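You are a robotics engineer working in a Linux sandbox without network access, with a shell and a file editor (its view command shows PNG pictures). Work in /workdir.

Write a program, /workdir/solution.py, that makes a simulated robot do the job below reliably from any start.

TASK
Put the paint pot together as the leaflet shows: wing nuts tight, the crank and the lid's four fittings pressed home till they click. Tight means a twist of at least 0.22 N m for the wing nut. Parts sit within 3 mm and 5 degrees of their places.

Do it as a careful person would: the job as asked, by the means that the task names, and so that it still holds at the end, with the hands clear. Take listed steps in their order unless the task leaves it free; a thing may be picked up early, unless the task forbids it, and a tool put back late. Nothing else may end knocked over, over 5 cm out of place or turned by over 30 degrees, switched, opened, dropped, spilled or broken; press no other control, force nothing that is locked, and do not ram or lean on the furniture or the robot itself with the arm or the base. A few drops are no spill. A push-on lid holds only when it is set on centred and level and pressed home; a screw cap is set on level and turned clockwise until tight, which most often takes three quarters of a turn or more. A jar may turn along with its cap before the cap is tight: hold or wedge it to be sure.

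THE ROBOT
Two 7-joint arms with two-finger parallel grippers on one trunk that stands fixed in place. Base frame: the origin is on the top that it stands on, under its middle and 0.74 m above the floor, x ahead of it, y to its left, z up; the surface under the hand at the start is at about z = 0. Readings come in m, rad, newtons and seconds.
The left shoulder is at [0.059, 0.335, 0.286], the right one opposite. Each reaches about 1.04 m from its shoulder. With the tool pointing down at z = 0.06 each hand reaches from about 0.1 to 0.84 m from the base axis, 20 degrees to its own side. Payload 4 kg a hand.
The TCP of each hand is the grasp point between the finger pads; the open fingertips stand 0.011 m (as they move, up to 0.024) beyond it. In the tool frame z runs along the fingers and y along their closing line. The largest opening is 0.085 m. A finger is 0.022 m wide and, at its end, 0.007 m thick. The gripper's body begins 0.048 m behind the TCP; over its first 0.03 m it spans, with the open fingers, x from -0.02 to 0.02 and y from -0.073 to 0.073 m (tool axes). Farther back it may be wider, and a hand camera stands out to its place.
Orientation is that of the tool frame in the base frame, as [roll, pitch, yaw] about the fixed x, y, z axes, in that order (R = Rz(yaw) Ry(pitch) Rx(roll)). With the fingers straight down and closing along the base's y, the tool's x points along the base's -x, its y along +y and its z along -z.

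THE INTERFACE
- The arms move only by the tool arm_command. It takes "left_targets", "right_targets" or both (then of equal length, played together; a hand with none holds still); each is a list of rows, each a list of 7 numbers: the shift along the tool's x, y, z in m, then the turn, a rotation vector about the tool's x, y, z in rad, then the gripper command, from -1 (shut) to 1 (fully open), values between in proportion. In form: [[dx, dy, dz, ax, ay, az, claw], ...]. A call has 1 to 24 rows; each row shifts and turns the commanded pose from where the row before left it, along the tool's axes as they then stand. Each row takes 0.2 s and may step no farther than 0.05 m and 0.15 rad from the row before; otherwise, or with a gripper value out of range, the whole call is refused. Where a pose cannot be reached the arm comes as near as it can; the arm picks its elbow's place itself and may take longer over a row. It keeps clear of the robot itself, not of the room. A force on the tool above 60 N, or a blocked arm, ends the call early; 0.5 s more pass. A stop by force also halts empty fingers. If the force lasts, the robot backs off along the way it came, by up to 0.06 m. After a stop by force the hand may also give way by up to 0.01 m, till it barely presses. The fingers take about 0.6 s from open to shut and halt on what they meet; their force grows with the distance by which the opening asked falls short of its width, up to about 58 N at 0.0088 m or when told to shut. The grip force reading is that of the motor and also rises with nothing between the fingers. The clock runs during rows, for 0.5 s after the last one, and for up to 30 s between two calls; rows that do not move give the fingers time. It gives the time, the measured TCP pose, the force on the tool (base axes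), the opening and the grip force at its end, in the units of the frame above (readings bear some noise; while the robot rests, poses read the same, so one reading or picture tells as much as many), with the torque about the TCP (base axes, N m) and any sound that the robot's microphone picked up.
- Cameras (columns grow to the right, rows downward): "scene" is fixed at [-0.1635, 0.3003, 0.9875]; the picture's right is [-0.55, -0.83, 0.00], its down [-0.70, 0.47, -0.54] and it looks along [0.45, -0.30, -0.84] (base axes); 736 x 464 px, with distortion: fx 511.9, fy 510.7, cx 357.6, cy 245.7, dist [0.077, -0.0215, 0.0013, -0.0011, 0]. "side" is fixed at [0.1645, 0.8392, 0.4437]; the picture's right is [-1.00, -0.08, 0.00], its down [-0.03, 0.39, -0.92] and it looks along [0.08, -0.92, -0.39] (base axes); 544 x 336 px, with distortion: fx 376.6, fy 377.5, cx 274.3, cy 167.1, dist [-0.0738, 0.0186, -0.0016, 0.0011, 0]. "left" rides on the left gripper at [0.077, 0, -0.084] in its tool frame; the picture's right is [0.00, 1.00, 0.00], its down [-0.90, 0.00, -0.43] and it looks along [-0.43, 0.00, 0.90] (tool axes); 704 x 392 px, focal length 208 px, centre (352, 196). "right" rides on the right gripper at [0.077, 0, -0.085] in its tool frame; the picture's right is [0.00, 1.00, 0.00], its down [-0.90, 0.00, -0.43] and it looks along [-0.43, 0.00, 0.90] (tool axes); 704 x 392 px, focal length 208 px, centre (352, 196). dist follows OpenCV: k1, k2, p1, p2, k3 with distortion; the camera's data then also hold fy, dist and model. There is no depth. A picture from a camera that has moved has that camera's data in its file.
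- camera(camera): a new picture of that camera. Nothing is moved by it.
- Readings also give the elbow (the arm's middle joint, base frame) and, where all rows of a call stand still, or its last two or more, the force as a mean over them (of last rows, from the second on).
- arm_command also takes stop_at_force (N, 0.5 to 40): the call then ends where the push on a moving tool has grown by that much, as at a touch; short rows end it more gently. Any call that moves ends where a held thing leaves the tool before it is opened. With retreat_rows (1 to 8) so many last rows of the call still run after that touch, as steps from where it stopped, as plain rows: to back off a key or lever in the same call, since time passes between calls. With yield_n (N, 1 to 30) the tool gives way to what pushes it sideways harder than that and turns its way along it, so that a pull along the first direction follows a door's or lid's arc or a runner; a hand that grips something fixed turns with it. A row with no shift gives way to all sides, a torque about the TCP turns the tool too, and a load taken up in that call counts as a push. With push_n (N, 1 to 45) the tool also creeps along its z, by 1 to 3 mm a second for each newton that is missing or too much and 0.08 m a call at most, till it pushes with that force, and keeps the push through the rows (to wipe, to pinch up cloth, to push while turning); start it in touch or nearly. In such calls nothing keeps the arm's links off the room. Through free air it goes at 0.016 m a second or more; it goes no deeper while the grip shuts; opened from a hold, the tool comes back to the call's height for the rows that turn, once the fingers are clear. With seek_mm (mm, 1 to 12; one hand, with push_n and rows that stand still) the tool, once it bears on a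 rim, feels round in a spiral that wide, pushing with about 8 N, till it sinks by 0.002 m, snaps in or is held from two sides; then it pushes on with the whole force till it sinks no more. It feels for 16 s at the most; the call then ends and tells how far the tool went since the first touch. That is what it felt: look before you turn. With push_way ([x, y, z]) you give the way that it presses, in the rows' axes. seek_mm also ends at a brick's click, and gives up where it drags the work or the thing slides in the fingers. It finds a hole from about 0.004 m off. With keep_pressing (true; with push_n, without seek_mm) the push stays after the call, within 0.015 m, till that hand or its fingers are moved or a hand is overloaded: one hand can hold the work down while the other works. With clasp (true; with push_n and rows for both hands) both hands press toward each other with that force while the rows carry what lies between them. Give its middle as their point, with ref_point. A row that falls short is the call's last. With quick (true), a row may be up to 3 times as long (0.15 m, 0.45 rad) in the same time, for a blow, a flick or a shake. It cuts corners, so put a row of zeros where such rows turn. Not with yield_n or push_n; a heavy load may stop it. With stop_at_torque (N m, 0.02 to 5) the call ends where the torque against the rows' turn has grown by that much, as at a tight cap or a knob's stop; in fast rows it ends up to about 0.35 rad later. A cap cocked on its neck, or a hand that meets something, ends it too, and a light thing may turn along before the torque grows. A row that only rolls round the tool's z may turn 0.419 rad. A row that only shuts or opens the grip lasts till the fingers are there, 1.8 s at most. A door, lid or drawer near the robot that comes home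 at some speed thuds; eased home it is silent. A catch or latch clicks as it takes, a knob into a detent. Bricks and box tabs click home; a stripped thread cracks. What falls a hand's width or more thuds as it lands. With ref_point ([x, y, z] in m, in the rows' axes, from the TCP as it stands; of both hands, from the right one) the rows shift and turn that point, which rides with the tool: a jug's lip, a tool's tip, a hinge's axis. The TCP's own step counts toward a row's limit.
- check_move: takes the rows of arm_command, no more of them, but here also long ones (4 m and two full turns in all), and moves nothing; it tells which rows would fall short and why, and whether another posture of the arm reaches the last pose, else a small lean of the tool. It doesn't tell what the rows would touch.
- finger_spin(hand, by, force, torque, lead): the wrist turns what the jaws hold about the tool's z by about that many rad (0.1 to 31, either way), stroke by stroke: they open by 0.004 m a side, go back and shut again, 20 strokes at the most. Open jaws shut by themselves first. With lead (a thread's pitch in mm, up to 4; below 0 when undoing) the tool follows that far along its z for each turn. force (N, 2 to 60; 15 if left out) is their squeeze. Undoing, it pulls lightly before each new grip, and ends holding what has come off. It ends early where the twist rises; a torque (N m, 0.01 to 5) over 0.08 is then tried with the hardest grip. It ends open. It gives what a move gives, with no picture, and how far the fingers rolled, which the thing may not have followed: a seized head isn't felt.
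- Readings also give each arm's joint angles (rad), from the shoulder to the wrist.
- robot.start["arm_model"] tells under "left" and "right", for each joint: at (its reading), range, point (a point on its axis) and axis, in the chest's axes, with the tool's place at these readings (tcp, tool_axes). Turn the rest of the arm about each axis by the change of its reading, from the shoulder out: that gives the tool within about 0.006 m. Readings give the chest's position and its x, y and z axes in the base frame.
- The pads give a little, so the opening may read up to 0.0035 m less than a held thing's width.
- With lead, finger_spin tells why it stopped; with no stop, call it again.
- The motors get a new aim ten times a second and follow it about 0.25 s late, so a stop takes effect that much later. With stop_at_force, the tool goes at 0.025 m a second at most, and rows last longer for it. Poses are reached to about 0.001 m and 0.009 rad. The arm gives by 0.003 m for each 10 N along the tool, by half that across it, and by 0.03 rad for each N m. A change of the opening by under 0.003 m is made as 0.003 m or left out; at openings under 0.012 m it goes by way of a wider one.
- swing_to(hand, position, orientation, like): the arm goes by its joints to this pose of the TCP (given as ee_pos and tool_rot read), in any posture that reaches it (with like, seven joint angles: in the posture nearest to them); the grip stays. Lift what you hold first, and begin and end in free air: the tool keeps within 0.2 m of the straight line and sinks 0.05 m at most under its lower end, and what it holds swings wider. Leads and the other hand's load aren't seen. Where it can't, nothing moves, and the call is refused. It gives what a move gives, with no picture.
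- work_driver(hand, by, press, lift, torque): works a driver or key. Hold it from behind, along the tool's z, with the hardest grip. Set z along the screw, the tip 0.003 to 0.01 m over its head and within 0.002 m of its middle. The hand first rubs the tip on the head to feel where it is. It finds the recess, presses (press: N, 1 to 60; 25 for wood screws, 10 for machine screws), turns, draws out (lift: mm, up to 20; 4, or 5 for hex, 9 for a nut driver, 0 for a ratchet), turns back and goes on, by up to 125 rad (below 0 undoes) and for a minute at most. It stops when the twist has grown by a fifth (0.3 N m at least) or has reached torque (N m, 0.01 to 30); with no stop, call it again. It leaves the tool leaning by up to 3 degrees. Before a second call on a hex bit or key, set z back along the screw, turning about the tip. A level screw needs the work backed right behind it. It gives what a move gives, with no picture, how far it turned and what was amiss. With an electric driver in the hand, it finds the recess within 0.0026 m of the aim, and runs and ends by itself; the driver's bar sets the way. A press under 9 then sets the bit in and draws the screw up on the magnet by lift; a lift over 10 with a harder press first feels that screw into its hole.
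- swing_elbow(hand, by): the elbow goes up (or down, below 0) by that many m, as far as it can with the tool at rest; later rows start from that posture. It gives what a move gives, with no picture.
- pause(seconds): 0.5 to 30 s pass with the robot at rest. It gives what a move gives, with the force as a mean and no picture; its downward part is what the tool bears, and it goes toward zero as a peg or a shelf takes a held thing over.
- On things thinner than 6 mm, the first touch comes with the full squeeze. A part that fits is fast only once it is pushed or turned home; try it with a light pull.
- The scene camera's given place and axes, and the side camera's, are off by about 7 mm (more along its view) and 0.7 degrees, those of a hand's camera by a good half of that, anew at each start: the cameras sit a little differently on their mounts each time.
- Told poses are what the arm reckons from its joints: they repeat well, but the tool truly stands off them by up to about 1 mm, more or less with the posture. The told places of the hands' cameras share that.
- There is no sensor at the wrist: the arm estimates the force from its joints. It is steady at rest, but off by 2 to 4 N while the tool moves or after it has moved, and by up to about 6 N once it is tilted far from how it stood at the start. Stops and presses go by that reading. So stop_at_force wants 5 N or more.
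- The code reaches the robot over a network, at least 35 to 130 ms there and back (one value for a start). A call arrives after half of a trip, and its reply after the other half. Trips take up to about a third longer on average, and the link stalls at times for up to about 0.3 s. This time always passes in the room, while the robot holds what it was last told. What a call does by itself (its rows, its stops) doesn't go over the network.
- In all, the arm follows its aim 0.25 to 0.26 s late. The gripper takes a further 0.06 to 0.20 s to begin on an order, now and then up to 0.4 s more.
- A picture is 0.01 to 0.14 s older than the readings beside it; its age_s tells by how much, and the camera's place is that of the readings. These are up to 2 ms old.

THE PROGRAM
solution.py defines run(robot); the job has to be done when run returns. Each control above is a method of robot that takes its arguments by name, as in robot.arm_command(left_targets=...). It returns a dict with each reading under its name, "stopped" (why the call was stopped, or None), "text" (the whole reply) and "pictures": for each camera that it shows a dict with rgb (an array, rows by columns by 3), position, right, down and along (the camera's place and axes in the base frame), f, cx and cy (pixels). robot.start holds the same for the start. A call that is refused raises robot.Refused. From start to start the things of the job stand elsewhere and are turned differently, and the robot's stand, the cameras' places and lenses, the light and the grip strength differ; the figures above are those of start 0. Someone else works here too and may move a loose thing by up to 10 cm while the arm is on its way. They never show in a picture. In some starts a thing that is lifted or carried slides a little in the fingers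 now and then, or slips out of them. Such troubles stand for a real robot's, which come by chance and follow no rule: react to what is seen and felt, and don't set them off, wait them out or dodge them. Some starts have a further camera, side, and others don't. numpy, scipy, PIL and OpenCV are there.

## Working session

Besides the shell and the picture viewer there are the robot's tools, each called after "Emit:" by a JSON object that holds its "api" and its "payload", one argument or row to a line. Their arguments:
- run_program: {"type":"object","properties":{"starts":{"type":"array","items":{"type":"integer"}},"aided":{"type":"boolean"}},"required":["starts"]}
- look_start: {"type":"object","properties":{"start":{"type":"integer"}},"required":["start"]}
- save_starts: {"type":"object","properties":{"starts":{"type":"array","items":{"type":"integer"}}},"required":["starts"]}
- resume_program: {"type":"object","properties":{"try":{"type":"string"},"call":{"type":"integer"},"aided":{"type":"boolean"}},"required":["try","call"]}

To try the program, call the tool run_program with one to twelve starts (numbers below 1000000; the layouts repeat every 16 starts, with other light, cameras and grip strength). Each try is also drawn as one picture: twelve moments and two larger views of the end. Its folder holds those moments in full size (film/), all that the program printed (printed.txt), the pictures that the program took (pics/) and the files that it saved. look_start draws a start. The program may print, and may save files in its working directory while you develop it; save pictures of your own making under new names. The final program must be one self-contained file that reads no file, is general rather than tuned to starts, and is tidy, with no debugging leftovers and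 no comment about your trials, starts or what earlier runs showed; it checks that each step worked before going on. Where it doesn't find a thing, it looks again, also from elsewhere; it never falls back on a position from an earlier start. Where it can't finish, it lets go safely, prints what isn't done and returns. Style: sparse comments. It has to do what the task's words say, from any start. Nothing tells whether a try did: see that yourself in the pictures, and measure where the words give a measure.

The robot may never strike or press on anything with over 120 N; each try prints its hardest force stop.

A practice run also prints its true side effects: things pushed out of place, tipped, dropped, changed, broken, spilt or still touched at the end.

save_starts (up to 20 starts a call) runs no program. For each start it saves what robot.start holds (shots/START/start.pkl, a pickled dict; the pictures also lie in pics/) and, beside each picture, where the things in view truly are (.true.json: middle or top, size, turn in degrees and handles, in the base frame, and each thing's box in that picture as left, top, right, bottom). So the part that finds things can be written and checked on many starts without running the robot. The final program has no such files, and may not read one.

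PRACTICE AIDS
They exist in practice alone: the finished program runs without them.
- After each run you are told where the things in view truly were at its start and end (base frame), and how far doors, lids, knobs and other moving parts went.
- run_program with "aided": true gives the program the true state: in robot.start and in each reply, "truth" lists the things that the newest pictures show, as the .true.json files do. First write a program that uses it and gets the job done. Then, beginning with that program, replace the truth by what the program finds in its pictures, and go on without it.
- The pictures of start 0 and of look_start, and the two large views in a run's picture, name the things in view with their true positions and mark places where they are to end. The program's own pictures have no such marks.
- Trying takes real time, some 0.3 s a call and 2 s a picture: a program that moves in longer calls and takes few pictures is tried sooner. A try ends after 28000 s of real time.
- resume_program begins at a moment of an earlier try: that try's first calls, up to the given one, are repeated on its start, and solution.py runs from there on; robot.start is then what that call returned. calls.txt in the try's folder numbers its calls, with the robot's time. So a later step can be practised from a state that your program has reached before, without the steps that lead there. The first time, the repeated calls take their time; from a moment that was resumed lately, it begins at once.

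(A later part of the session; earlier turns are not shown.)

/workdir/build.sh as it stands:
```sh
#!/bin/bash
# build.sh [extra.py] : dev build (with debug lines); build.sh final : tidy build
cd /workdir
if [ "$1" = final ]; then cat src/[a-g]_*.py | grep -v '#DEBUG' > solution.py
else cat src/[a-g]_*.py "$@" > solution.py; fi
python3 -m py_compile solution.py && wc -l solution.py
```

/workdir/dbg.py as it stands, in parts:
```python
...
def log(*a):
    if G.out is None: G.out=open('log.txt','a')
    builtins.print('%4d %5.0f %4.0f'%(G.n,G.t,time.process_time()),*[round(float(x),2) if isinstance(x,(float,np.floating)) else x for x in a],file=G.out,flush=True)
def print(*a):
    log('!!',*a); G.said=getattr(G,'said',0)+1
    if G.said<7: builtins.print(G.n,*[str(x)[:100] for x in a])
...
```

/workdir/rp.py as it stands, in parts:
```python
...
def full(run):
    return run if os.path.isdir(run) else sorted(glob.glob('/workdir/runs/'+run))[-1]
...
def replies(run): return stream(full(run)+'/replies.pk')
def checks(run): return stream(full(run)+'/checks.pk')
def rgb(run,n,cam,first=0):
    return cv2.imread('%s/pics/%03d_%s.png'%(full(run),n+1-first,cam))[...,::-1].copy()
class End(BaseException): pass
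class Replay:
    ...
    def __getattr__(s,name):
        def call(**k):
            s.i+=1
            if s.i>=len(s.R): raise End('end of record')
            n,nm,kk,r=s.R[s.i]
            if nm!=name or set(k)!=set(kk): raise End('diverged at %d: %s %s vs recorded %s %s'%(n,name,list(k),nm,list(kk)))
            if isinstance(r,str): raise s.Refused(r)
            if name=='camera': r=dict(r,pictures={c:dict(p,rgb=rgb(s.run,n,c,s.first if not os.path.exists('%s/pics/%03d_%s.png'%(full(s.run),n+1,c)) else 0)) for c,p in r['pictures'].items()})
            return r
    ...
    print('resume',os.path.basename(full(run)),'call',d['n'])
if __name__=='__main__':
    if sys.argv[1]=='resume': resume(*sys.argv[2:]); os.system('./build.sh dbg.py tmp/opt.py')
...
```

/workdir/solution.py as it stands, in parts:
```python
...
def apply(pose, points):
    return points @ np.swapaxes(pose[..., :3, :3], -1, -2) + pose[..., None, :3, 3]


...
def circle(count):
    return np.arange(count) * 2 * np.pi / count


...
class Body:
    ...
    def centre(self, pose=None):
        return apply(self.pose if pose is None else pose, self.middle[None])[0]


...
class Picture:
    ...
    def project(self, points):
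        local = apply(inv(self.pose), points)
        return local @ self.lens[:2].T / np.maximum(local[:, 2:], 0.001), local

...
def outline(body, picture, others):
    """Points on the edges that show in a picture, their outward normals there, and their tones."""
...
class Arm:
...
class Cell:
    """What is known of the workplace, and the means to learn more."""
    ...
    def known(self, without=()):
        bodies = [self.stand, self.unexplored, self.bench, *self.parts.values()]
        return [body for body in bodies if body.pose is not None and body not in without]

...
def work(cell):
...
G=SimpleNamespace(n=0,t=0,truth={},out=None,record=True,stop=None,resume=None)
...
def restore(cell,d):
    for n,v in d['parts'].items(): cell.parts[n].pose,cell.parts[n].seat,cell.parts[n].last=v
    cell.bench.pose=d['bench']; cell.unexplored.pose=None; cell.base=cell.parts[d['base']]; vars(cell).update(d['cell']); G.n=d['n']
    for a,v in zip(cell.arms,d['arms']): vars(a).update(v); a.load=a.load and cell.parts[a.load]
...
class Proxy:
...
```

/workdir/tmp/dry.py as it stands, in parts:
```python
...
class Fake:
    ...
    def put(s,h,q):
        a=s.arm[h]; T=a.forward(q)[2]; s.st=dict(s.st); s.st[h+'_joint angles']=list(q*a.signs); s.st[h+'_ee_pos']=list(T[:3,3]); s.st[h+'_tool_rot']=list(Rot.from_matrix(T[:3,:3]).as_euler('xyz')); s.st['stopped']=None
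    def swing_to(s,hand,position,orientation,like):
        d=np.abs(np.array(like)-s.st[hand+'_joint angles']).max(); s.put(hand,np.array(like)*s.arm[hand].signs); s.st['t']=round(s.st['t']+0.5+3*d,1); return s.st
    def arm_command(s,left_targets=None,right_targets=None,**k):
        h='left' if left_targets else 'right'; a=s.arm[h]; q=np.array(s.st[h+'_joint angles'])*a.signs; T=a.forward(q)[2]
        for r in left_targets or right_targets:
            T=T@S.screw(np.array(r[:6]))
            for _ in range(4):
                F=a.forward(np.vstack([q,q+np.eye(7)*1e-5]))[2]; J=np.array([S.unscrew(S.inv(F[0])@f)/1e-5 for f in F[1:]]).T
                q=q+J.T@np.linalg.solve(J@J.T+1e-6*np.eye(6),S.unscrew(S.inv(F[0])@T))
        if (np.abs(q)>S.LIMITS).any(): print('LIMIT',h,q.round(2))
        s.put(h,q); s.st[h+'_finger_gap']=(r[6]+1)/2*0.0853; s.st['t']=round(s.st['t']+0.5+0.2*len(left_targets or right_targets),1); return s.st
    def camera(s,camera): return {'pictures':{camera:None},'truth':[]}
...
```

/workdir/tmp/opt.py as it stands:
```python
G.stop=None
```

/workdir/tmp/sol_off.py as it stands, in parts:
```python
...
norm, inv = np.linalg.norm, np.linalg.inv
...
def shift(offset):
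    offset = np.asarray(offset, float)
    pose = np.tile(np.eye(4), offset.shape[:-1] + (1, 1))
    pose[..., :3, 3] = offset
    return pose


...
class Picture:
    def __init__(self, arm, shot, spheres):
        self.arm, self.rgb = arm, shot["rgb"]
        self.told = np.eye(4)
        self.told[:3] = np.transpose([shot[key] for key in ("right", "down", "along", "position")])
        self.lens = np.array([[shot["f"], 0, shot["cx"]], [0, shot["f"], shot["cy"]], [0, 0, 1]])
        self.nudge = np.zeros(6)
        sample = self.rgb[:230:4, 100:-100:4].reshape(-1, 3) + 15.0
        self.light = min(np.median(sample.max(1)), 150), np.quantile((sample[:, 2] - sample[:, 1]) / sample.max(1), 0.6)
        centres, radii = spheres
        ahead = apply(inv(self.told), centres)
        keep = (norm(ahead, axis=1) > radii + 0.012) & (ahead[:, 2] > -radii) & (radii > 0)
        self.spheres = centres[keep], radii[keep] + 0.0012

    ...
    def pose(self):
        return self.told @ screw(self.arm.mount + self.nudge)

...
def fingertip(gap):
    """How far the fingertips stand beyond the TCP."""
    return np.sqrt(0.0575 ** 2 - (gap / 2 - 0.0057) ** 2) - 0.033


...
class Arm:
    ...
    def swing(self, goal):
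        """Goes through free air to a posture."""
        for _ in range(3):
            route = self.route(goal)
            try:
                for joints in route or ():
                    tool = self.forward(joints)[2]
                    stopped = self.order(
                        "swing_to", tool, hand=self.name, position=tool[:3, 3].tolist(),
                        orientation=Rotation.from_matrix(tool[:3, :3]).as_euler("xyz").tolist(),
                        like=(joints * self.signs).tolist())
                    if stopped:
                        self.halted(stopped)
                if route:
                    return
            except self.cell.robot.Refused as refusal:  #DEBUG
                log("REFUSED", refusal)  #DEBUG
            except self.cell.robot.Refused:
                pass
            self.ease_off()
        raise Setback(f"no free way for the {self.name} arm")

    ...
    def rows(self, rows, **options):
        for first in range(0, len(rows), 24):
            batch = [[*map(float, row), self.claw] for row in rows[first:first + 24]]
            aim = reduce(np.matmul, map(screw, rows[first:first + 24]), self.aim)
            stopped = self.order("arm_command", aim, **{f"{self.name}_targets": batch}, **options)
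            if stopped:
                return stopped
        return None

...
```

```bash
cd /workdir; cat > lg.sh <<'E'
#!/bin/bash
# lg.sh RUN FROM TO [width]: log lines between two call numbers, without routine ones
awk -v a=$2 -v b=$3 '$1+0>=a && $1+0<=b' runs/$1/log.txt | grep -v -E "${SKIP:- base | glance | sorted |explored}" | sed -E 's/ +/ /g; s/; the commanded pose is now the measured one//; s/np.float64//g' | cut -c1-${4:-170}
E
chmod +x lg.sh; ./lg.sh 025_start0 225 620
```

```text
 228 422 47 confirm washer 1 [0.245 0.06 0.026] 0.89 [[0.96, 1.0], [0.81, 1.0]] err [ 0.3 -0.3 3. ] tilt 9/0
 228 422 47 holds washer 1 aside 211.0 high -100.2 lean 9.1
 228 422 51 pick washer 1 right cost 2.5 tilts [9. 0.] open 38 touch False
 233 438 51 hover washer 1 [0.244 0.059 0.026] 0.94 1.0 err [-1. -0.7 3. ] tilt 9/0
 238 444 51 gripped washer 1 gap 21.6 of 22.0
 248 455 53 held washer 1 [ 0.297 -0.145 0.17 ] 0.61 [[0.38, 0.48], [0.69, 0.88]] slid [ 0.7 1.4 -5.2 -6.9 7. 46.8] err [ 1. 0.8 -2. ] tilt 9/9
 255 483 59 !! no free way for the left arm
 260 487 60 held washer 1 [ 0.295 -0.144 0.179] 0.71 [[0.63, 0.64], [0.75, 0.86]] slid [-2.1 -1.6 2.6 5.6 -1. -3.3] err [0.3 1.2 0. ] tilt 6/5
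 261 489 60 >> arm_command ['heard: thud'] stopped in row 1 (right hand): the held thing left the tool
 262 490 60 !! washer 1: the washer 1 slipped out of the fingers
 262 490 60 == CHECK washer 1 1
 282 536 69 !! no free way for the right arm
 287 546 69 confirm washer 1 [ 0.078 -0.156 0.002] 0.89 [[0.94, 1.0], [0.86, 1.0]] err [ 0.4 -0.2 0. ] tilt 0/0
 287 546 69 holds washer 1 aside 216.5 high -124.9 lean 0.3
 287 546 70 pick washer 1 left cost 2.5 tilts [0. 0.] open 38 touch True
 290 552 70 hover washer 1 [ 0.079 -0.156 0.002] 0.86 1.0 err [ 0.9 -0.2 0.1] tilt 0/0
 294 558 70 touch dz -0.2
 296 560 70 gripped washer 1 gap 21.6 of 22.0
 306 570 73 held washer 1 [ 0.294 -0.144 0.177] 0.63 [[0.62, 0.22], [0.63, 0.84]] slid [-0.5 1.4 0.8 3.6 -1.5 1.1] err [0.4 1.2 0.7] tilt 4/1
 310 574 73 held washer 1 [ 0.295 -0.146 0.15 ] 0.66 [[0.77, 0.22], [0.64, 0.81]] slid [-0.1 -0.4 -0.5 0.2 3.7 -1. ] err [-0.1 0.5 -0.1] tilt 4/4
 313 575 73 held washer 1 [ 0.295 -0.145 0.151] 0.66 [[0.69, 0.21], [0.66, 0.78]] slid [-0.6 -0.5 0.2 1.8 0.4 -0.7] err [0.1 0.6 0.8] tilt 2/4
 316 576 74 held washer 1 [ 0.295 -0.144 0.15 ] 0.63 [[0.55, 0.23], [0.65, 0.81]] slid [ 0.5 0. -0.6 -1.2 -0.1 -1. ] err [ 0.5 0.7 -0.4] tilt 1/6
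 318 579 74 lowered washer 1 above 1.4 [0.4 3. 0.2] True
 324 583 74 sits washer 1 [ 0.294 -0.145 0.126] 0.77 err [-0.5 -0.1 0.3] tilt 2/0
 324 583 74 holds washer 1 aside 1.2 high 0.8 lean 2.6
 324 583 74 == CHECK washer 2 0
 333 598 77 confirm washer 2 [0.245 0.115 0.025] 0.96 [[0.97, 1.0], [0.95, 0.96]] err [ 0.3 -0.1 1.5] tilt 7/0
 333 598 77 holds washer 2 aside 260.9 high -102.1 lean 6.3
 333 598 79 pick washer 2 right cost 2.3 tilts [7. 0.] open 38 touch False
 338 609 79 hover washer 2 [0.245 0.115 0.025] 0.96 1.0 err [-0.1 -0.4 1.5] tilt 7/0
 343 614 79 gripped washer 2 gap 21.6 of 22.0
 353 626 81 held washer 2 [ 0.415 -0.085 0.175] 0.71 [[0.96, 0.15], [0.68, 0.81]] slid [-0.2 0.2 -1. -6. 4.7 -3.5] err [0.2 0.4 0.1] tilt 8/7
 357 630 81 held washer 2 [ 0.415 -0.083 0.149] 0.7 [[0.0, 0.0], [0.7, 0.81]] slid [ 0. 0.2 -0.6 0.1 1.9 0.6] err [ 0.5 0.6 -0.7] tilt 2/2
 360 631 82 held washer 2 [ 0.415 -0.084 0.15 ] 0.68 [[0.0, 0.0], [0.68, 0.84]] slid [ 0.3 0.6 -0.4 0.9 0.6 -0.7] err [ 0.6 -0.1 -0.8] tilt 1/3
 362 634 82 lowered washer 2 above 0.3 [3.1 1. 2.1] True
 368 638 82 sits washer 2 [ 0.414 -0.083 0.126] 0.64 err [ 0.7 -0.3 -0. ] tilt 3/0
 368 638 82 holds washer 2 aside 0.2 high 0.9 lean 3.0
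 368 638 82 == CHECK washer 3 0
 379 660 84 confirm washer 3 [0.245 0.005 0.024] 0.94 [[0.96, 1.0], [0.93, 0.96]] err [-0.4 0.1 1.1] tilt 2/0
 379 660 84 holds washer 3 aside 272.4 high -101.3 lean 2.0
 379 660 86 pick washer 3 left cost 2.0 tilts [17. 15.] open 38 touch False
 382 665 86 hover washer 3 [0.244 0.005 0.024] 0.94 0.97 err [-0.6 -0. 1.1] tilt 2/0
 387 671 86 gripped washer 3 gap 21.6 of 22.0
 398 690 88 held washer 3 [ 0.414 -0.209 0.175] 0.71 [[0.76, 0.55], [0.67, 0.81]] slid [ 0.7 0.1 -0.1 -6. -4.9 -7.8] err [0.5 0.4 0.8] tilt 8/2
 402 692 90 held washer 3 [ 0.415 -0.208 0.149] 0.54 [[0.46, 0.63], [0.58, 0.86]] slid [-0.1 -0.5 -0.6 -1.9 1. -2.1] err [-0.3 0.2 0.3] tilt 2/6
 405 695 90 held washer 3 [ 0.416 -0.207 0.151] 0.65 [[0.53, 0.6], [0.72, 0.83]] slid [-0.2 0.9 0.5 2.8 5. 1.9] err [ 0.9 0.8 -0.1] tilt 6/7
 408 696 93 held washer 3 [ 0.414 -0.207 0.151] 0.53 [[0.49, 0.5], [0.55, 0.84]] slid [-0.3 0.2 -0.5 1.4 2.8 6.3] err [ 0.5 0.7 -0.5] tilt 3/3
 410 702 93 lowered washer 3 above 1.9 [-0.9 2.1 0.9] True
 416 706 93 sits washer 3 [ 0.414 -0.208 0.126] 0.71 err [ 0.2 -0.1 0.5] tilt 2/0
 416 706 93 holds washer 3 aside 0.1 high 1.1 lean 1.7
 416 706 93 == CHECK nut 1 0
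 427 731 96 confirm nut 1 [0.167 0.13 0.008] 0.85 [[0.86, 0.86], [0.86, 0.82]] err [-0.6 0.3 -0.2] tilt 90/90
 427 731 96 holds nut 1 aside 304.1 high -127.8 lean 90.2
 427 731 96 pick nut 1 right cost 6.5 tilts [18. 75.] open 53 touch True
 430 736 96 hover nut 1 [0.167 0.13 0.008] 0.84 0.85 err [-1. 0.3 -0.2] tilt 90/90
 434 742 96 touch dz 2.3
 436 744 96 gripped nut 1 gap 24.0 of 36.6
 438 746 96 !! nut 1: the fingers missed the nut 1
 438 746 96 == CHECK nut 1 1
 445 755 99 confirm nut 1 [0.171 0.133 0.008] 0.81 [[0.85, 0.85], [0.81, 0.76]] err [-0.1 0.8 -0.2] tilt 90/90
 445 755 99 holds nut 1 aside 304.8 high -127.9 lean 90.2
 445 755 101 detour [ 6. 7.1 6.6 5.8 4.5 4.6 5.1 6.4 50. 5.2 4.3 5.4]
 445 755 101 pick nut 1 left cost 11.7 tilts [30. 30.] open 43 touch True
 450 772 102 hover nut 1 [0.17 0.132 0.008] 0.71 0.85 err [-0.6 0.2 -0.3] tilt 90/90
 454 778 102 touch dz -0.2
 456 780 102 gripped nut 1 gap 4.8 of 35.2
 458 782 102 !! nut 1: the fingers missed the nut 1
 458 782 102 == CHECK nut 1 2
 467 800 103 confirm nut 1 [0.184 0.113 0.011] 0.76 [[0.79, 0.9], [0.75, 0.76]] err [ 0.1 0.5 -0.3] tilt 0/0
 467 800 103 holds nut 1 aside 281.0 high -135.6 lean 0.2
 467 800 103 pick nut 1 left cost 2.4 tilts [15. 15.] open 53 touch False
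 471 814 103 hover nut 1 [0.184 0.112 0.011] 0.73 0.85 err [-0.4 0.5 -0.2] tilt 0/0
 476 821 103 gripped nut 1 gap 36.9 of 36.6
 486 832 105 held nut 1 [ 0.295 -0.148 0.184] 0.77 [[0.73, 0.31], [0.78, 0.79]] slid [-1. 0.5 -0.1 3. -3.5 -4.7] err [ 0.6 -1. 0.2] tilt 5/2
 490 835 105 held nut 1 [ 0.294 -0.146 0.159] 0.71 [[0.67, 0.38], [0.73, 0.8]] slid [ 0.1 -0.5 0.6 -0.7 -1. 1.3] err [ 1.2 -0.9 1. ] tilt 2/7
 492 837 105 lowered nut 1 above 9.8 [2.3 1.2 0.1] True
 493 838 105 lowered nut 1 above 10.0 [0.3 1.9 1.1] True
 497 840 105 held nut 1 [ 0.294 -0.147 0.158] 0.75 [[0.68, 0.38], [0.77, 0.81]] slid [-0. 0.6 -0.5 1.7 3.3 1.2] err [1. 0. 0.5] tilt 4/8
 500 841 106 held nut 1 [ 0.294 -0.147 0.159] 0.76 [[0.73, 0.35], [0.77, 0.79]] slid [-0. 0.1 -0.2 0.4 2. 1.2] err [ 0.7 -0.2 0.1] tilt 2/5
 503 843 106 held nut 1 [ 0.294 -0.147 0.16 ] 0.74 [[0.71, 0.31], [0.75, 0.8]] slid [-0.4 -0.3 0.4 -0.9 1.7 1.6] err [-0.1 -0.8 0.5] tilt 2/5
 505 845 106 lowered nut 1 above 8.7 [0.6 3.9 3. ] True
 506 846 106 lowered nut 1 above 9.4 [-0.3 1.6 0.1] True
 507 862 106 >> arm_command [] stopped in row 10 (left hand): it sank and bears again, or is held from two sides
 507 862 106 seek t: 861.7
 508 862 106 lowered nut 1 above -0.9 [2. 1.5 4.2] False
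 514 866 106 sits nut 1 [ 0.291 -0.143 0.146] 0.75 err [ 0.3 -0.8 0.2] tilt 2/0
 514 866 106 holds nut 1 aside 0.8 high 0.6 lean 1.8
 514 866 106 == CHECK run_down nut 1 0
 519 874 107 turn nut 1 -2 max 0.63 median 0.43
 519 874 107 wings nut 1 [ 0.292 -0.144 0.146] 0.67 err [ 0.9 -1.7 0.2] tilt 0/0
 524 882 107 stroke 1 gap 0.04 [-0.36 -0.24 -0.04] [-0.7 6.1 0.2] None
 529 892 107 stroke 2 gap 0.04 [-0.41 -0.01 -0.11] [ 0.8 4. -2. ] None
 534 901 107 stroke 3 gap 0.04 [-0.14 -0.04 0. ] [ 0.2 3.6 -1. ] None
 539 910 107 >> arm_command [] stopped in row 7 (left hand): the torque grew by the amount asked
 539 910 107 stroke 4 gap 0.04 [ 0.05 0.02 -0.05] [-0.1 0.9 -1.8] stopped in row 7 (left hand): the torque grew by the amount 
 541 913 107 == CHECK nut 2 0
 549 927 110 confirm nut 2 [ 0.161 -0.25 0.008] 0.05 [[0.06, 0.8], [0.05, 0.83]] err [-11.6 -81.2 0.8] tilt 90/116
 549 927 112 confirm nut 2 [ 0.173 -0.167 0.008] 0.73 [[0.61, 0.45], [0.77, 0.83]] err [0. 1.5 0.5] tilt 118/116
 549 927 112 holds nut 2 aside 254.0 high -122.3 lean 118.2
 549 927 113 !! nut 2: no grasp reaches the nut 2
 549 927 113 == CHECK nut 2 1
 556 944 116 confirm nut 2 [ 0.173 -0.169 0.008] 0.74 [[0.66, 0.83], [0.81, 0.84]] err [0.2 0.3 0.5] tilt 115/116
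 556 944 116 holds nut 2 aside 254.2 high -122.8 lean 115.0
 556 944 117 !! nut 2: no grasp reaches the nut 2
 556 944 117 == CHECK nut 2 2
 563 958 119 confirm nut 2 [ 0.173 -0.168 0.008] 0.76 [[0.81, 0.84], [0.7, 0.82]] err [0.1 1. 0.7] tilt 114/116
 563 958 119 holds nut 2 aside 254.1 high -122.9 lean 114.0
 563 958 120 !! nut 2: no grasp reaches the nut 2
 563 958 120 == CHECK nut 2 3
 570 972 122 confirm nut 2 [ 0.173 -0.169 0.008] 0.73 [[0.66, 0.82], [0.8, 0.84]] err [0.4 0.3 1. ] tilt 115/116
 570 972 122 holds nut 2 aside 254.0 high -122.4 lean 115.0
 570 972 123 !! nut 2: no grasp reaches the nut 2
 570 972 123 == CHECK nut 2 4
 577 985 126 confirm nut 2 [ 0.173 -0.168 0.007] 0.74 [[0.79, 0.83], [0.67, 0.82]] err [0.4 1. 0.4] tilt 113/116
 577 985 126 holds nut 2 aside 253.8 high -123.4 lean 112.6
 577 985 128 !! nut 2: no grasp reaches the nut 2
 577 985 128 == CHECK nut 2 5
 585 1001 130 confirm nut 2 [ 0.173 -0.169 0.008] 0.78 [[0.74, 0.84], [0.83, 0.84]] err [ 0.3 -0.2 0.9] tilt 112/116
 585 1001 130 holds nut 2 aside 254.3 high -123.0 lean 111.8
 585 1001 131 !! nut 2: no grasp reaches the nut 2
 585 1001 131 == CHECK nut 2 6
 594 1018 134 confirm nut 2 [ 0.173 -0.168 0.007] 0.78 [[0.81, 0.84], [0.76, 0.84]] err [0.4 0.6 0.3] tilt 114/116
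 594 1018 134 holds nut 2 aside 253.9 high -123.3 lean 113.7
 594 1018 136 !! nut 2: no grasp reaches the nut 2
 594 1018 136 == CHECK nut 2 7
 601 1036 138 confirm nut 2 [ 0.173 -0.168 0.007] 0.68 [[0.74, 0.83], [0.63, 0.83]] err [ 0.3 0.9 -0.1] tilt 108/116
 601 1036 138 holds nut 2 aside 253.9 high -124.8 lean 107.6
 601 1036 140 !! nut 2: no grasp reaches the nut 2
 601 1036 140 == CHECK nut 2 8
 607 1047 143 confirm nut 2 [ 0.173 -0.168 0.007] 0.7 [[0.64, 0.82], [0.77, 0.84]] err [ 0.1 0.9 -0.1] tilt 116/116
 607 1047 143 holds nut 2 aside 254.2 high -123.3 lean 116.1
 607 1047 144 !! nut 2: no grasp reaches the nut 2
 607 1047 144 == CHECK nut 2 9
 615 1062 146 confirm nut 2 [ 0.173 -0.169 0.007] 0.78 [[0.74, 0.85], [0.82, 0.83]] err [-0.1 -0.3 -0.1] tilt 115/116
 615 1062 146 holds nut 2 aside 254.7 high -123.6 lean 114.4
 615 1062 147 !! nut 2: no grasp reaches the nut 2
 615 1062 147 !! Gave up: the nut 2 isn't in its place. Not done: nut 2, nut 3, tightening the wing nuts, tube, coupler, valve, gauge, crank.
 615 1062 147 == CHECK end
```

```bash
cd /workdir; echo; SKIP=" base | glance |explored" ./lg.sh 025_start1 20 135 150 | grep -i -E "stirrer|!!"; echo; ./lg.sh 025_start2 225 368 150; echo; ./lg.sh 025_start3 135 170 150
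```

```text
 26 72 18 sorted stirrer None False 
 94 219 31 == CHECK stirrer 0
 112 288 46 sorted stirrer None False 
 134 375 59 sorted stirrer None False 

 230 421 48 sits lid [ 0.37 -0.045 0.137] 0.81 err [ 0.4 -0.2 0.6] tilt 0/0
 230 421 48 holds lid aside 0.7 high 0.1 lean 0.1
 230 421 48 == CHECK washer 1 0
 240 438 51 confirm washer 1 [0.245 0.105 0.025] 0.97 [[0.98, 1.0], [0.97, 1.0]] err [ 0.3 -0.4 1.6] tilt 4/0
 240 438 51 holds washer 1 aside 157.2 high -102.6 lean 4.0
 240 438 53 pick washer 1 left cost 2.4 tilts [19. 15.] open 38 touch False
 244 446 53 hover washer 1 [0.245 0.105 0.025] 0.96 1.0 err [ 0.3 -0.3 1.6] tilt 4/0
 249 452 53 gripped washer 1 gap 22.1 of 22.0
 259 464 55 held washer 1 [ 0.294 -0.046 0.177] 0.67 [[0.78, 0.69], [0.63, 0.8]] slid [ 0.4 -0.1 0.8 10.9 -2. -41. ] err [ 0.1 -0.7 2.2] tilt 11/4
 265 477 55 lowered washer 1 above 5.6 [-0.2 0.3 1. ] True
 269 481 55 !! washer 1: the washer 1 sat badly in the fingers
 269 481 55 == CHECK washer 1 1
 277 496 57 confirm washer 1 [0.491 0.076 0.014] 0.88 [[0.94, 1.0], [0.72, 1.0]] err [-0.2 -0.1 0. ] tilt 0/0
 277 496 57 holds washer 1 aside 230.0 high -113.1 lean 0.2
 277 496 58 pick washer 1 left cost 2.6 tilts [0. 0.] open 38 touch True
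 280 504 58 hover washer 1 [0.49 0.075 0.014] 0.95 1.0 err [-0.6 -0.6 0. ] tilt 0/0
 284 510 58 touch dz -0.3
 286 512 58 gripped washer 1 gap 21.6 of 22.0
 297 524 60 held washer 1 [ 0.295 -0.046 0.178] 0.72 [[0.0, 0.0], [0.72, 0.81]] slid [ 0.5 -0.2 1. 11.3 -4.6 9.1] err [-0.1 -1. 1.7] tilt 13/0
 307 536 61 held washer 1 [ 0.294 -0.045 0.176] 0.73 [[0.71, 0.69], [0.74, 0.8]] slid [-0.4 -0. -0.7 -9.2 9.7 50.1] err [-0.2 -0.3 0.9] tilt 13/12
 317 550 63 held washer 1 [ 0.294 -0.045 0.176] 0.79 [[0.98, 0.16], [0.77, 0.81]] slid [ 0.5 0.5 -0. 3. 0.9 -7. ] err [ 0.3 -0.6 1.4] tilt 3/2
 321 553 63 held washer 1 [ 0.295 -0.046 0.152] 0.82 [[0.98, 0.19], [0.8, 0.8]] slid [-0. -0.3 0.3 -1.9 -3.3 -1.2] err [-0.5 -0.5 1.7] tilt 4/2
 324 554 64 held washer 1 [ 0.295 -0.046 0.151] 0.78 [[0.98, 0.19], [0.75, 0.82]] slid [ 0.1 0.1 -0.5 -0.5 -0.4 -0.3] err [-0.3 -0.8 1.2] tilt 1/2
 326 558 64 lowered washer 1 above 0.4 [-0.5 -0.3 1.8] True
 332 562 64 sits washer 1 [ 0.295 -0.045 0.127] 0.59 err [-0.2 0.2 0.7] tilt 0/0
 332 562 64 holds washer 1 aside 0.3 high 0.8 lean 0.4
 332 562 64 == CHECK washer 2 0
 340 577 68 confirm washer 2 [0.245 0.16 0.024] 0.95 [[0.94, 1.0], [0.95, 0.94]] err [-0.2 -0.1 0.7] tilt 1/0
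 340 577 68 holds washer 2 aside 221.8 high -103.0 lean 1.0
 340 577 70 pick washer 2 right cost 1.6 tilts [1. 0.] open 38 touch False
 345 594 70 hover washer 2 [0.245 0.16 0.024] 0.94 0.97 err [-0.1 0.3 0.7] tilt 1/0
 350 600 70 gripped washer 2 gap 21.6 of 22.0
 361 614 72 held washer 2 [0.415 0.016 0.175] 0.64 [[0.73, 0.18], [0.62, 0.79]] slid [ 1.1 0. -0.5 2. 0.8 0.6] err [ 0.2 -0.3 0.2] tilt 2/1
 365 617 74 held washer 2 [0.417 0.014 0.148] 0.61 [[0.86, 0.1], [0.58, 0.77]] slid [ 1.8 -0. -1.4 -50.3 75. -64.2] err [ 3.1 -3.5 -2.5] tilt 84/2
 366 624 74 >> arm_command [] stopped in row 16 (right hand): the force on the tool passed its limit at 87 N (the readings are from after the stop)
 367 625 74 !! washer 2: the right arm was halted: stopped in row 16 (right hand): the force on the tool passed its limit at 87 N (the readings are fr
 367 625 74 == CHECK washer 2 1
 367 625 74 !! washer 2: no place to lay the washer 2 down
 367 625 74 == CHECK washer 2 2
 367 625 74 !! washer 2: no place to lay the washer 2 down
 367 625 74 !! no place to lay the washer 2 down
 367 625 74 == CHECK washer 2 3
 367 625 74 !! washer 2: no place to lay the washer 2 down
 367 625 75 !! no place to lay the washer 2 down
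 367 625 75 == CHECK washer 2 4
 367 625 75 !! washer 2: no place to lay the washer 2 down
 367 625 75 !! no place to lay the washer 2 down
 367 625 75 == CHECK washer 2 5
 367 625 75 !! washer 2: no place to lay the washer 2 down
 367 625 75 !! no place to lay the washer 2 down
 367 625 75 == CHECK washer 2 6
 367 625 75 !! washer 2: no place to lay the washer 2 down
 367 625 75 !! no place to lay the washer 2 down
 367 625 75 == CHECK washer 2 7
 367 625 75 !! washer 2: no place to lay the washer 2 down
 367 625 75 !! no place to lay the washer 2 down
 367 625 75 == CHECK washer 2 8
 367 625 75 !! washer 2: no place to lay the washer 2 down
 367 625 75 !! no place to lay the washer 2 down
 367 625 75 == CHECK washer 2 9
 367 625 75 !! washer 2: no place to lay the washer 2 down
 367 625 75 !! no place to lay the washer 2 down
 367 625 75 !! Gave up: the washer 2 isn't in its place. Not done: washer 2, washer 3, nut 1, nut 2, nut 3, tightening the wing nuts, tube, coupler, v
 367 625 75 == CHECK end

 140 271 36 confirm gasket [ 0.252 -0.476 0.025] 0.77 [[0.79, 1.0], [0.75, 0.99]] err [ 1.9 -1.4 0.2] tilt 1/0
 140 271 36 holds gasket aside 339.1 high -93.5 lean 0.6
 140 271 40 pick gasket right cost 3.8 tilts [15. 15.] open 28 touch True
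 143 280 40 hover gasket [ 0.251 -0.476 0.025] 0.8 0.99 err [ 1.2 -0.9 0.3] tilt 1/0
 147 285 40 touch dz -0.1
 149 287 40 gripped gasket gap 10.9 of 12.0
 159 299 41 held gasket [ 0.326 -0.144 0.203] 0.34 [[0.38, 0.95], [0.3, 0.87]] slid [ 5.5 -1.9 -4. -1.9 1.3 -2.7] err [0.2 3.6 2.6] tilt 3/8
 159 299 41 !! gasket: the gasket isn't seen well in the fingers
 159 299 41 == CHECK gasket 1
 168 310 42 held gasket [ 0.328 -0.148 0.205] 0.41 [[0.44, 0.87], [0.39, 0.87]] slid [ 5.7 -5.2 -1.4 -6.8 4.7 4.5] err [1.2 0.9 5.3] tilt 9/8
 168 310 42 !! gasket: the gasket isn't seen well in the fingers
 168 310 42 == CHECK gasket 2
```

```bash
cd /workdir
cat > see.py <<'E'
"""see.py RUN:N:WHAT ... : replays to the report WHAT at call N and draws the fit (tmp/v.png)"""
import sys,inspect,io; sys.path.insert(0,'/workdir')
from rp import *
class Got(BaseException): pass
def grab(S,run,n,what,own=True):
    if own:
        S=types.ModuleType('S'); exec(compile(open(full(run)+'/solution.py').read(),'old','exec'),S.__dict__); S.G.record=False; S.print=lambda *a:0
    S.G.out=io.StringIO(); old=S.report
    def rep(cell,part,w,*a):
        if S.G.n>=n and w==what:
            f=inspect.currentframe().f_back
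            while not({'pictures','picture'}&set(f.f_locals)): f=f.f_back
            L=f.f_locals; raise Got(S,cell,part,L.get('pictures') or [L['picture']],part.pose)
    S.report=rep
    C=[i for i,(t,d) in enumerate(checks(run)) if d['n']<n and (t.endswith(' 0') or True)]
    d=checks(run)[C[-1]][1] if C else None
    S.G.n=0; cell=S.Cell(S.Proxy(Replay(run,d['n'] if d else 0)))
    if d: S.restore(cell,d)
    try: S.work(cell)
    except Got as g: S.report=old; g.args[2].pose=g.args[4]; return g.args[:4]
def tile(S,cell,part,pic,size=330,half=None,plain=False):
    c=pic.project(part.centre()[None]); h=half or max(22,1.5*part.reach*pic.lens[0,0]/c[1][0,2]); c=c[0][0]; z=size/2/h
    M=np.array([[z,0,size/2-z*c[0]],[0,z,size/2-z*c[1]]]); im=cv2.warpAffine(pic.rgb,M,(size,size),flags=cv2.INTER_CUBIC)
    if not plain:
        for p in pic.project(S.apply(part.pose,S.outline(part,pic,cell.known())[0]))[0]: cv2.circle(im,tuple(np.round(M@[*p,1]).astype(int).tolist()),1,(0,255,0),-1)
    return im
def sheet(tiles,cols=4):
    tiles=tiles+[0*tiles[0]]*(-len(tiles)%cols)
    cv2.imwrite('/workdir/tmp/v.png',np.vstack([np.hstack(tiles[i:i+cols]) for i in range(0,len(tiles),cols)])[...,::-1])
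if __name__=='__main__':
    T=[]
    for a in sys.argv[1:]:
        run,n,what=a.split(':'); S,cell,part,pics=grab(None,run,int(n),what)
        T+=[tile(S,cell,part,p,300) for p in pics]
    sheet(T)
E
python3 see.py 025_start3:159:held 025_start2:259:held 025_start2:365:held 025_start0:490:held 025_start0:228:confirm 025_start0:549:confirm
```

```text
[ WARN:0@1.223] global loadsave.cpp:275 findDecoder imread_('/workdir/runs/025_start3/pics/141_right.png'): can't open/read file: check file path/integrity
Traceback (most recent call last):
  File "/workdir/see.py", line 33, in <module>
    run,n,what=a.split(':'); S,cell,part,pics=grab(None,run,int(n),what)
                                              ~~~~^^^^^^^^^^^^^^^^^^^^^^
  File "/workdir/see.py", line 19, in grab
    try: S.work(cell)
         ~~~~~~^^^^^^
  File "old", line 1879, in work
  File "old", line 1857, in plain
  File "old", line 1832, in put_in
  File "old", line 1671, in install
  File "old", line 1345, in locate
  File "old", line 1210, in look_at
  File "old", line 1201, in glance
  File "old", line 859, in picture
  File "old", line 1941, in call
  File "/workdir/rp.py", line 35, in call
    if name=='camera': r=dict(r,pictures={c:dict(p,rgb=rgb(s.run,n,c,s.first if not os.path.exists('%s/pics/%03d_%s.png'%(full(s.run),n+1,c)) else 0)) for c,p in r['pictures'].items()})
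                                                       ~~~^^^^^^^^^^^^^^^^^^^^^^^^^^^^^^^^^^^^^^^^^^^^^^^^^^^^^^^^^^^^^^^^^^^^^^^^^^^^^^^^^^^^^^^^^^^
  File "/workdir/rp.py", line 20, in rgb
    return cv2.imread('%s/pics/%03d_%s.png'%(full(run),n+1-first,cam))[...,::-1].copy()
           ~~~~~~~~~~~~~~~~~~~~~~~~~~~~~~~~~~~~~~~~~~~~~~~~~~~~~~~~~~~^^^^^^^^^^
TypeError: 'NoneType' object is not subscriptable
```

View /workdir/tmp/v.png

```text
The path /workdir/tmp/v.png does not exist. Please provide a valid path.
```

```bash
cd /workdir && for r in 025_start0 025_start1 025_start2 025_start3 024_start0; do ls runs/$r/pics/*.png | wc -l; ls runs/$r/pics/*.png | xargs -n1 basename | sort -n | tail -4 | tr '\n' ' '; done; ls runs/025_start3/pics/ | grep png | tr '\n' ' '; python3 - <<'E'
from rp import *
print([n for n,name,k,r in replies('025_start3') if name=='camera'])
E
```

```text
169
650_left.png 653_left.png 656_left.png 661_left.png 430
1218_right.png 1221_right.png 1224_right.png 1227_right.png 105
396_left.png 397_right.png 400_left.png 401_right.png 85
267_right.png 270_left.png 271_left.png 272_right.png 132
592_right.png 593_left.png 596_right.png 597_left.png 000_left.png 000_right.png 000_scene.png 000_side.png 007_left.png 009_left.png 013_left.png 018_right.png 021_right.png 027_right.png 030_right.png 034_right.png 041_right.png 046_right.png 051_right.png 057_right.png 062_left.png 066_left.png 070_left.png 073_left.png 078_right.png 081_right.png 085_right.png 097_right.png 100_left.png 101_left.png 102_right.png 106_left.png 107_right.png 115_left.png 116_right.png 120_right.png 124_right.png 127_right.png 138_right.png 142_left.png 143_left.png 144_right.png 147_left.png 148_right.png 156_left.png 157_right.png 162_right.png 165_right.png 169_right.png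 181_right.png 184_left.png 185_left.png 186_right.png 190_right.png 193_left.png 194_left.png 196_right.png 200_right.png 203_left.png 204_left.png 205_right.png 210_right.png 213_left.png 214_left.png 215_right.png 219_right.png 222_left.png 223_left.png 224_right.png 229_right.png 232_left.png 233_left.png 234_right.png 238_right.png 241_left.png 242_left.png 243_right.png 248_right.png 251_left.png 252_left.png 253_right.png 257_right.png 260_left.png 261_left.png 262_right.png 267_right.png 270_left.png 271_left.png 272_right.png [5, 7, 10, 13, 16, 20, 23, 26, 31, 35, 39, 44, 48, 51, 54, 57, 61, 64, 67, 78, 81, 82, 83, 86, 87, 94, 95, 99, 102, 105, 115, 118, 119, 120, 123, 124, 131, 132, 137, 140, 143, 154, 157, 158, 159, 163, 166, 167, 168, 172, 175, 176, 177, 181, 184, 185, 186, 190, 193, 194, 195, 199, 202, 203, 204, 208, 211, 212, 213, 217, 220, 221, 222, 226, 229, 230, 231, 235, 238, 239, 240]
```

```bash
cd /workdir && python3 - <<'E'
s=open('rp.py').read()
a=s.index('def rgb('); b=s.index('class End')
s=s[:a]+'''import functools
@functools.lru_cache(None)
def files(run):
    F=sorted(glob.glob(full(run)+'/pics/*.png'),key=lambda f:int(os.path.basename(f).split('_')[0]))
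    N=[n for n,name,k,r in replies(run) if name=='camera']
    return dict(zip(N,F[len(F)-len(N):]))
def rgb(run,n): return cv2.imread(files(run)[n])[...,::-1].copy()
'''+s[b:]
a=s.index("rgb=rgb(s.run"); b=s.index(" for c,p in r['pictures']")
s=s[:a]+"rgb=rgb(s.run,n))"+s[b:]
open('rp.py','w').write(s)
E
python3 see.py 025_start3:159:held 025_start2:259:held 025_start2:365:held 025_start0:490:held 025_start0:228:confirm 025_start0:549:confirm
```

```text
(no output)
```

View /workdir/tmp/v.png

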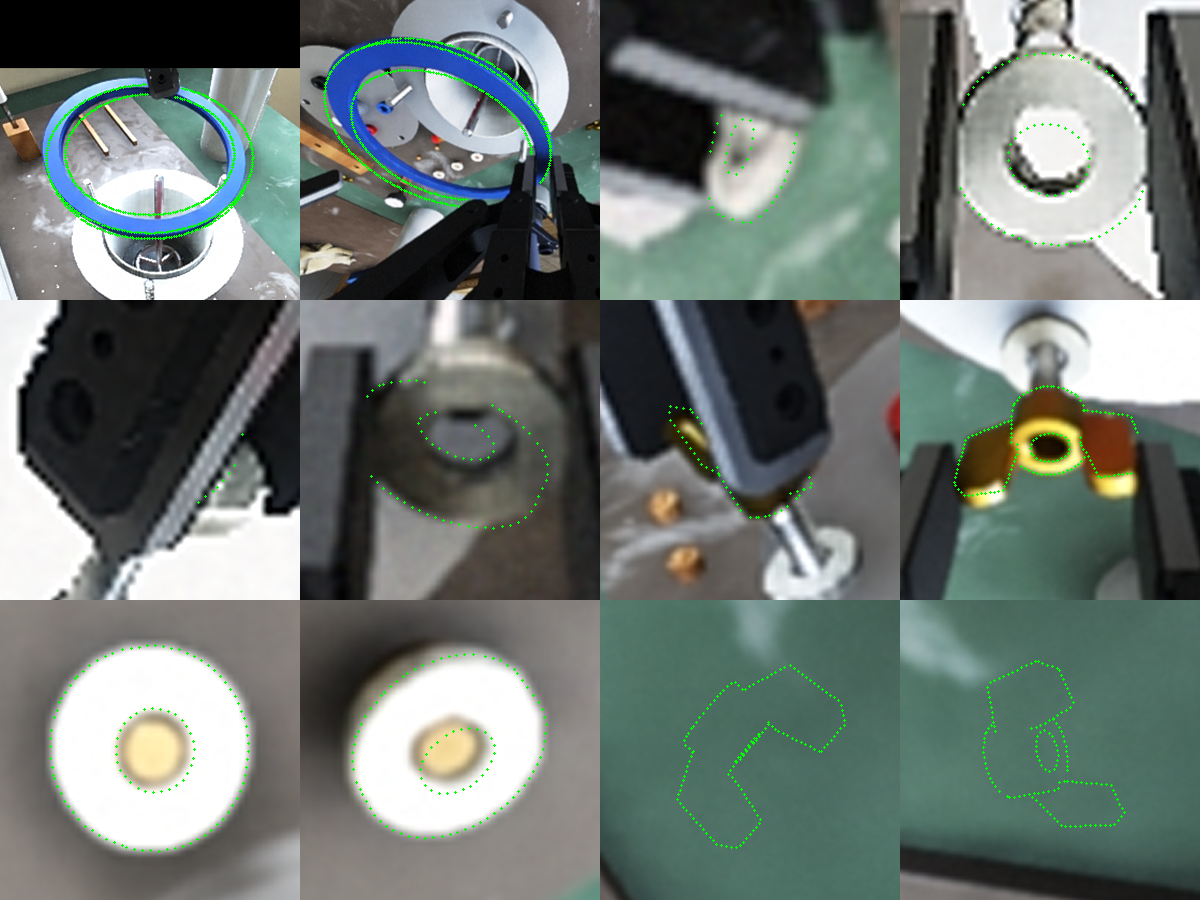

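```bash
cd /workdir && cat > calls.py <<'E'
"""calls.py RUN FROM TO [kind]: the calls with readings"""
import sys; from rp import *
np.set_printoptions(precision=4,suppress=True,linewidth=200)
run,a,b=sys.argv[1],int(sys.argv[2]),int(sys.argv[3])
for n,name,k,r in replies(run):
    if a<=n<=b and isinstance(r,dict):
        if name=='camera':
            if len(sys.argv)>4: print(n,'camera',[(np.array(t['centre']),t['tilt']) for t in r['truth'] if sys.argv[4] in t['name']])
            continue
        h=k.get('hand') or ('left' if 'left_targets' in k else 'right')
        rows=np.array(k.get(h+'_targets',[[0]*7]))
        print(n,name[:5],h[0],len(rows),(rows[:,:3].sum(0)*1000).round(1),{x:y for x,y in k.items() if x not in(h+'_targets','hand','position','orientation','like')},'t %.1f'%r['t'],np.array(r[h+'_ee_pos']),'F',np.array(r[h+'_force']),'gap',r[h+'_finger_gap'],(r['stopped'] or '')[:30])
E
python3 calls.py 025_start0 430 437 nut; python3 calls.py 025_start0 450 456 nut
cat > tmp/q.py <<'E'
import sys; sys.path.insert(0,'/workdir')
from see import *
T=[]
for n in (430,450):
    S,cell,part,pics=grab(None,'025_start0',n,'hover')
    T.append(tile(S,cell,part,pics[0],400,60)); print(part.pose.round(3))
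    R={m:r for m,_,_,r in replies('025_start0')}
    h=pics[0].arm.name; r=R[n+5]
    tool=S.shift(np.array(r[h+'_ee_pos'])); tool[:3,:3]=S.Rotation.from_euler('xyz',r[h+'_tool_rot']).as_matrix()
    print('wing tips in tool frame',(S.apply(S.inv(tool)@part.pose,np.array([[18.6,0,18],[-18.6,0,18],[0,0,0]])/1000)*1000).round(1),'tip',S.fingertip(.037))
im=cv2.imread(files('025_start1')[26])[...,::-1]
T.append(cv2.resize(im[:392,156:548],(400,400)))
sheet(T,3)
E
python3 tmp/q.py
```

```text
430 camera [(array([ 0.29 , -0.316,  0.02 ]), 90), (array([ 0.161, -0.249,  0.008]), 90), (array([0.168, 0.13 , 0.008]), 90)]
431 arm_c r 2 [11.7 -8.1 42.7] {} t 737.2 [0.1606 0.1332 0.0683] F [ 1.7 -0.8  1.6] gap 0.0532 
432 arm_c r 2 [ 9.2 -6.3 34.2] {'stop_at_force': 8} t 739.2 [0.1607 0.1335 0.032 ] F [ 2.5 -1.1  0.8] gap 0.0532 
433 arm_c r 1 [ 0. -0. -0.] {} t 740.0 [0.1607 0.1337 0.032 ] F [ 2.4 -1.   0.8] gap 0.0532 
434 arm_c r 5 [ 2.3 -1.6  8.6] {'stop_at_force': 6} t 741.7 [0.1608 0.134  0.0277] F [ 1.7 -0.8  1.3] gap 0.0532 stopped in row 5 (right hand):
435 arm_c r 1 [-0.5 -0.2 -1.6] {} t 742.5 [0.1601 0.1332 0.0294] F [ 2.  -0.3  1.5] gap 0.0532 
436 arm_c r 1 [0. 0. 0.] {} t 743.6 [0.1599 0.1334 0.0297] F [ 2.3 -1.3  1.5] gap 0.024 
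437 arm_c r 1 [0. 0. 0.] {} t 744.8 [0.1599 0.1334 0.0296] F [ 2.4 -1.4  0.8] gap 0.0532 
450 camera [(array([ 0.29 , -0.316,  0.02 ]), 90), (array([ 0.161, -0.249,  0.008]), 90), (array([0.171, 0.132, 0.008]), 90)]
451 arm_c l 2 [ 0.2  0.6 44.9] {} t 773.3 [0.1752 0.117  0.0622] F [-0.4 -0.5  1.5] gap 0.0432 
452 arm_c l 2 [-0.  0. 36.] {'stop_at_force': 8} t 775.3 [0.1682 0.134  0.0309] F [ 1.4 -0.2  0. ] gap 0.0432 
453 arm_c l 1 [ 0. -0.  0.] {} t 776.0 [0.1684 0.1336 0.0311] F [ 1.3 -0.2 -0.1] gap 0.0432 
454 arm_c l 5 [2.5 0.3 8.3] {'stop_at_force': 6} t 777.7 [0.1678 0.1347 0.0262] F [ 0.9 -0.4  1.2] gap 0.0432 stopped in row 5 (left hand): 
455 arm_c l 1 [-1.2 -0.2 -0.7] {} t 778.4 [0.1673 0.1352 0.0271] F [ 0.4  0.6 -0.6] gap 0.0432 
456 arm_c l 1 [0. 0. 0.] {} t 779.6 [0.168  0.1348 0.0286] F [0.7 0.9 3.5] gap 0.0048 
[[-0.824 -0.001 -0.567  0.173]
 [-0.567 -0.     0.824  0.121]
 [-0.001  1.    -0.     0.008]
 [ 0.     0.     0.     1.   ]]
wing tips in tool frame [[  5.7 -18.1  17.8]
 [  7.4  18.5  24.2]
 [-10.8   0.2  25.6]] tip 0.02305720292701019
[[-0.858  0.244 -0.452  0.175]
 [-0.435  0.124  0.892  0.123]
 [ 0.273  0.962 -0.     0.008]
 [ 0.     0.     0.     1.   ]]
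wing tips in tool frame [[  4.1  17.2  13.1]
 [ 10.  -18.   23.6]
 [ 22.6  -0.4   9.3]] tip 0.02305720292701019
```

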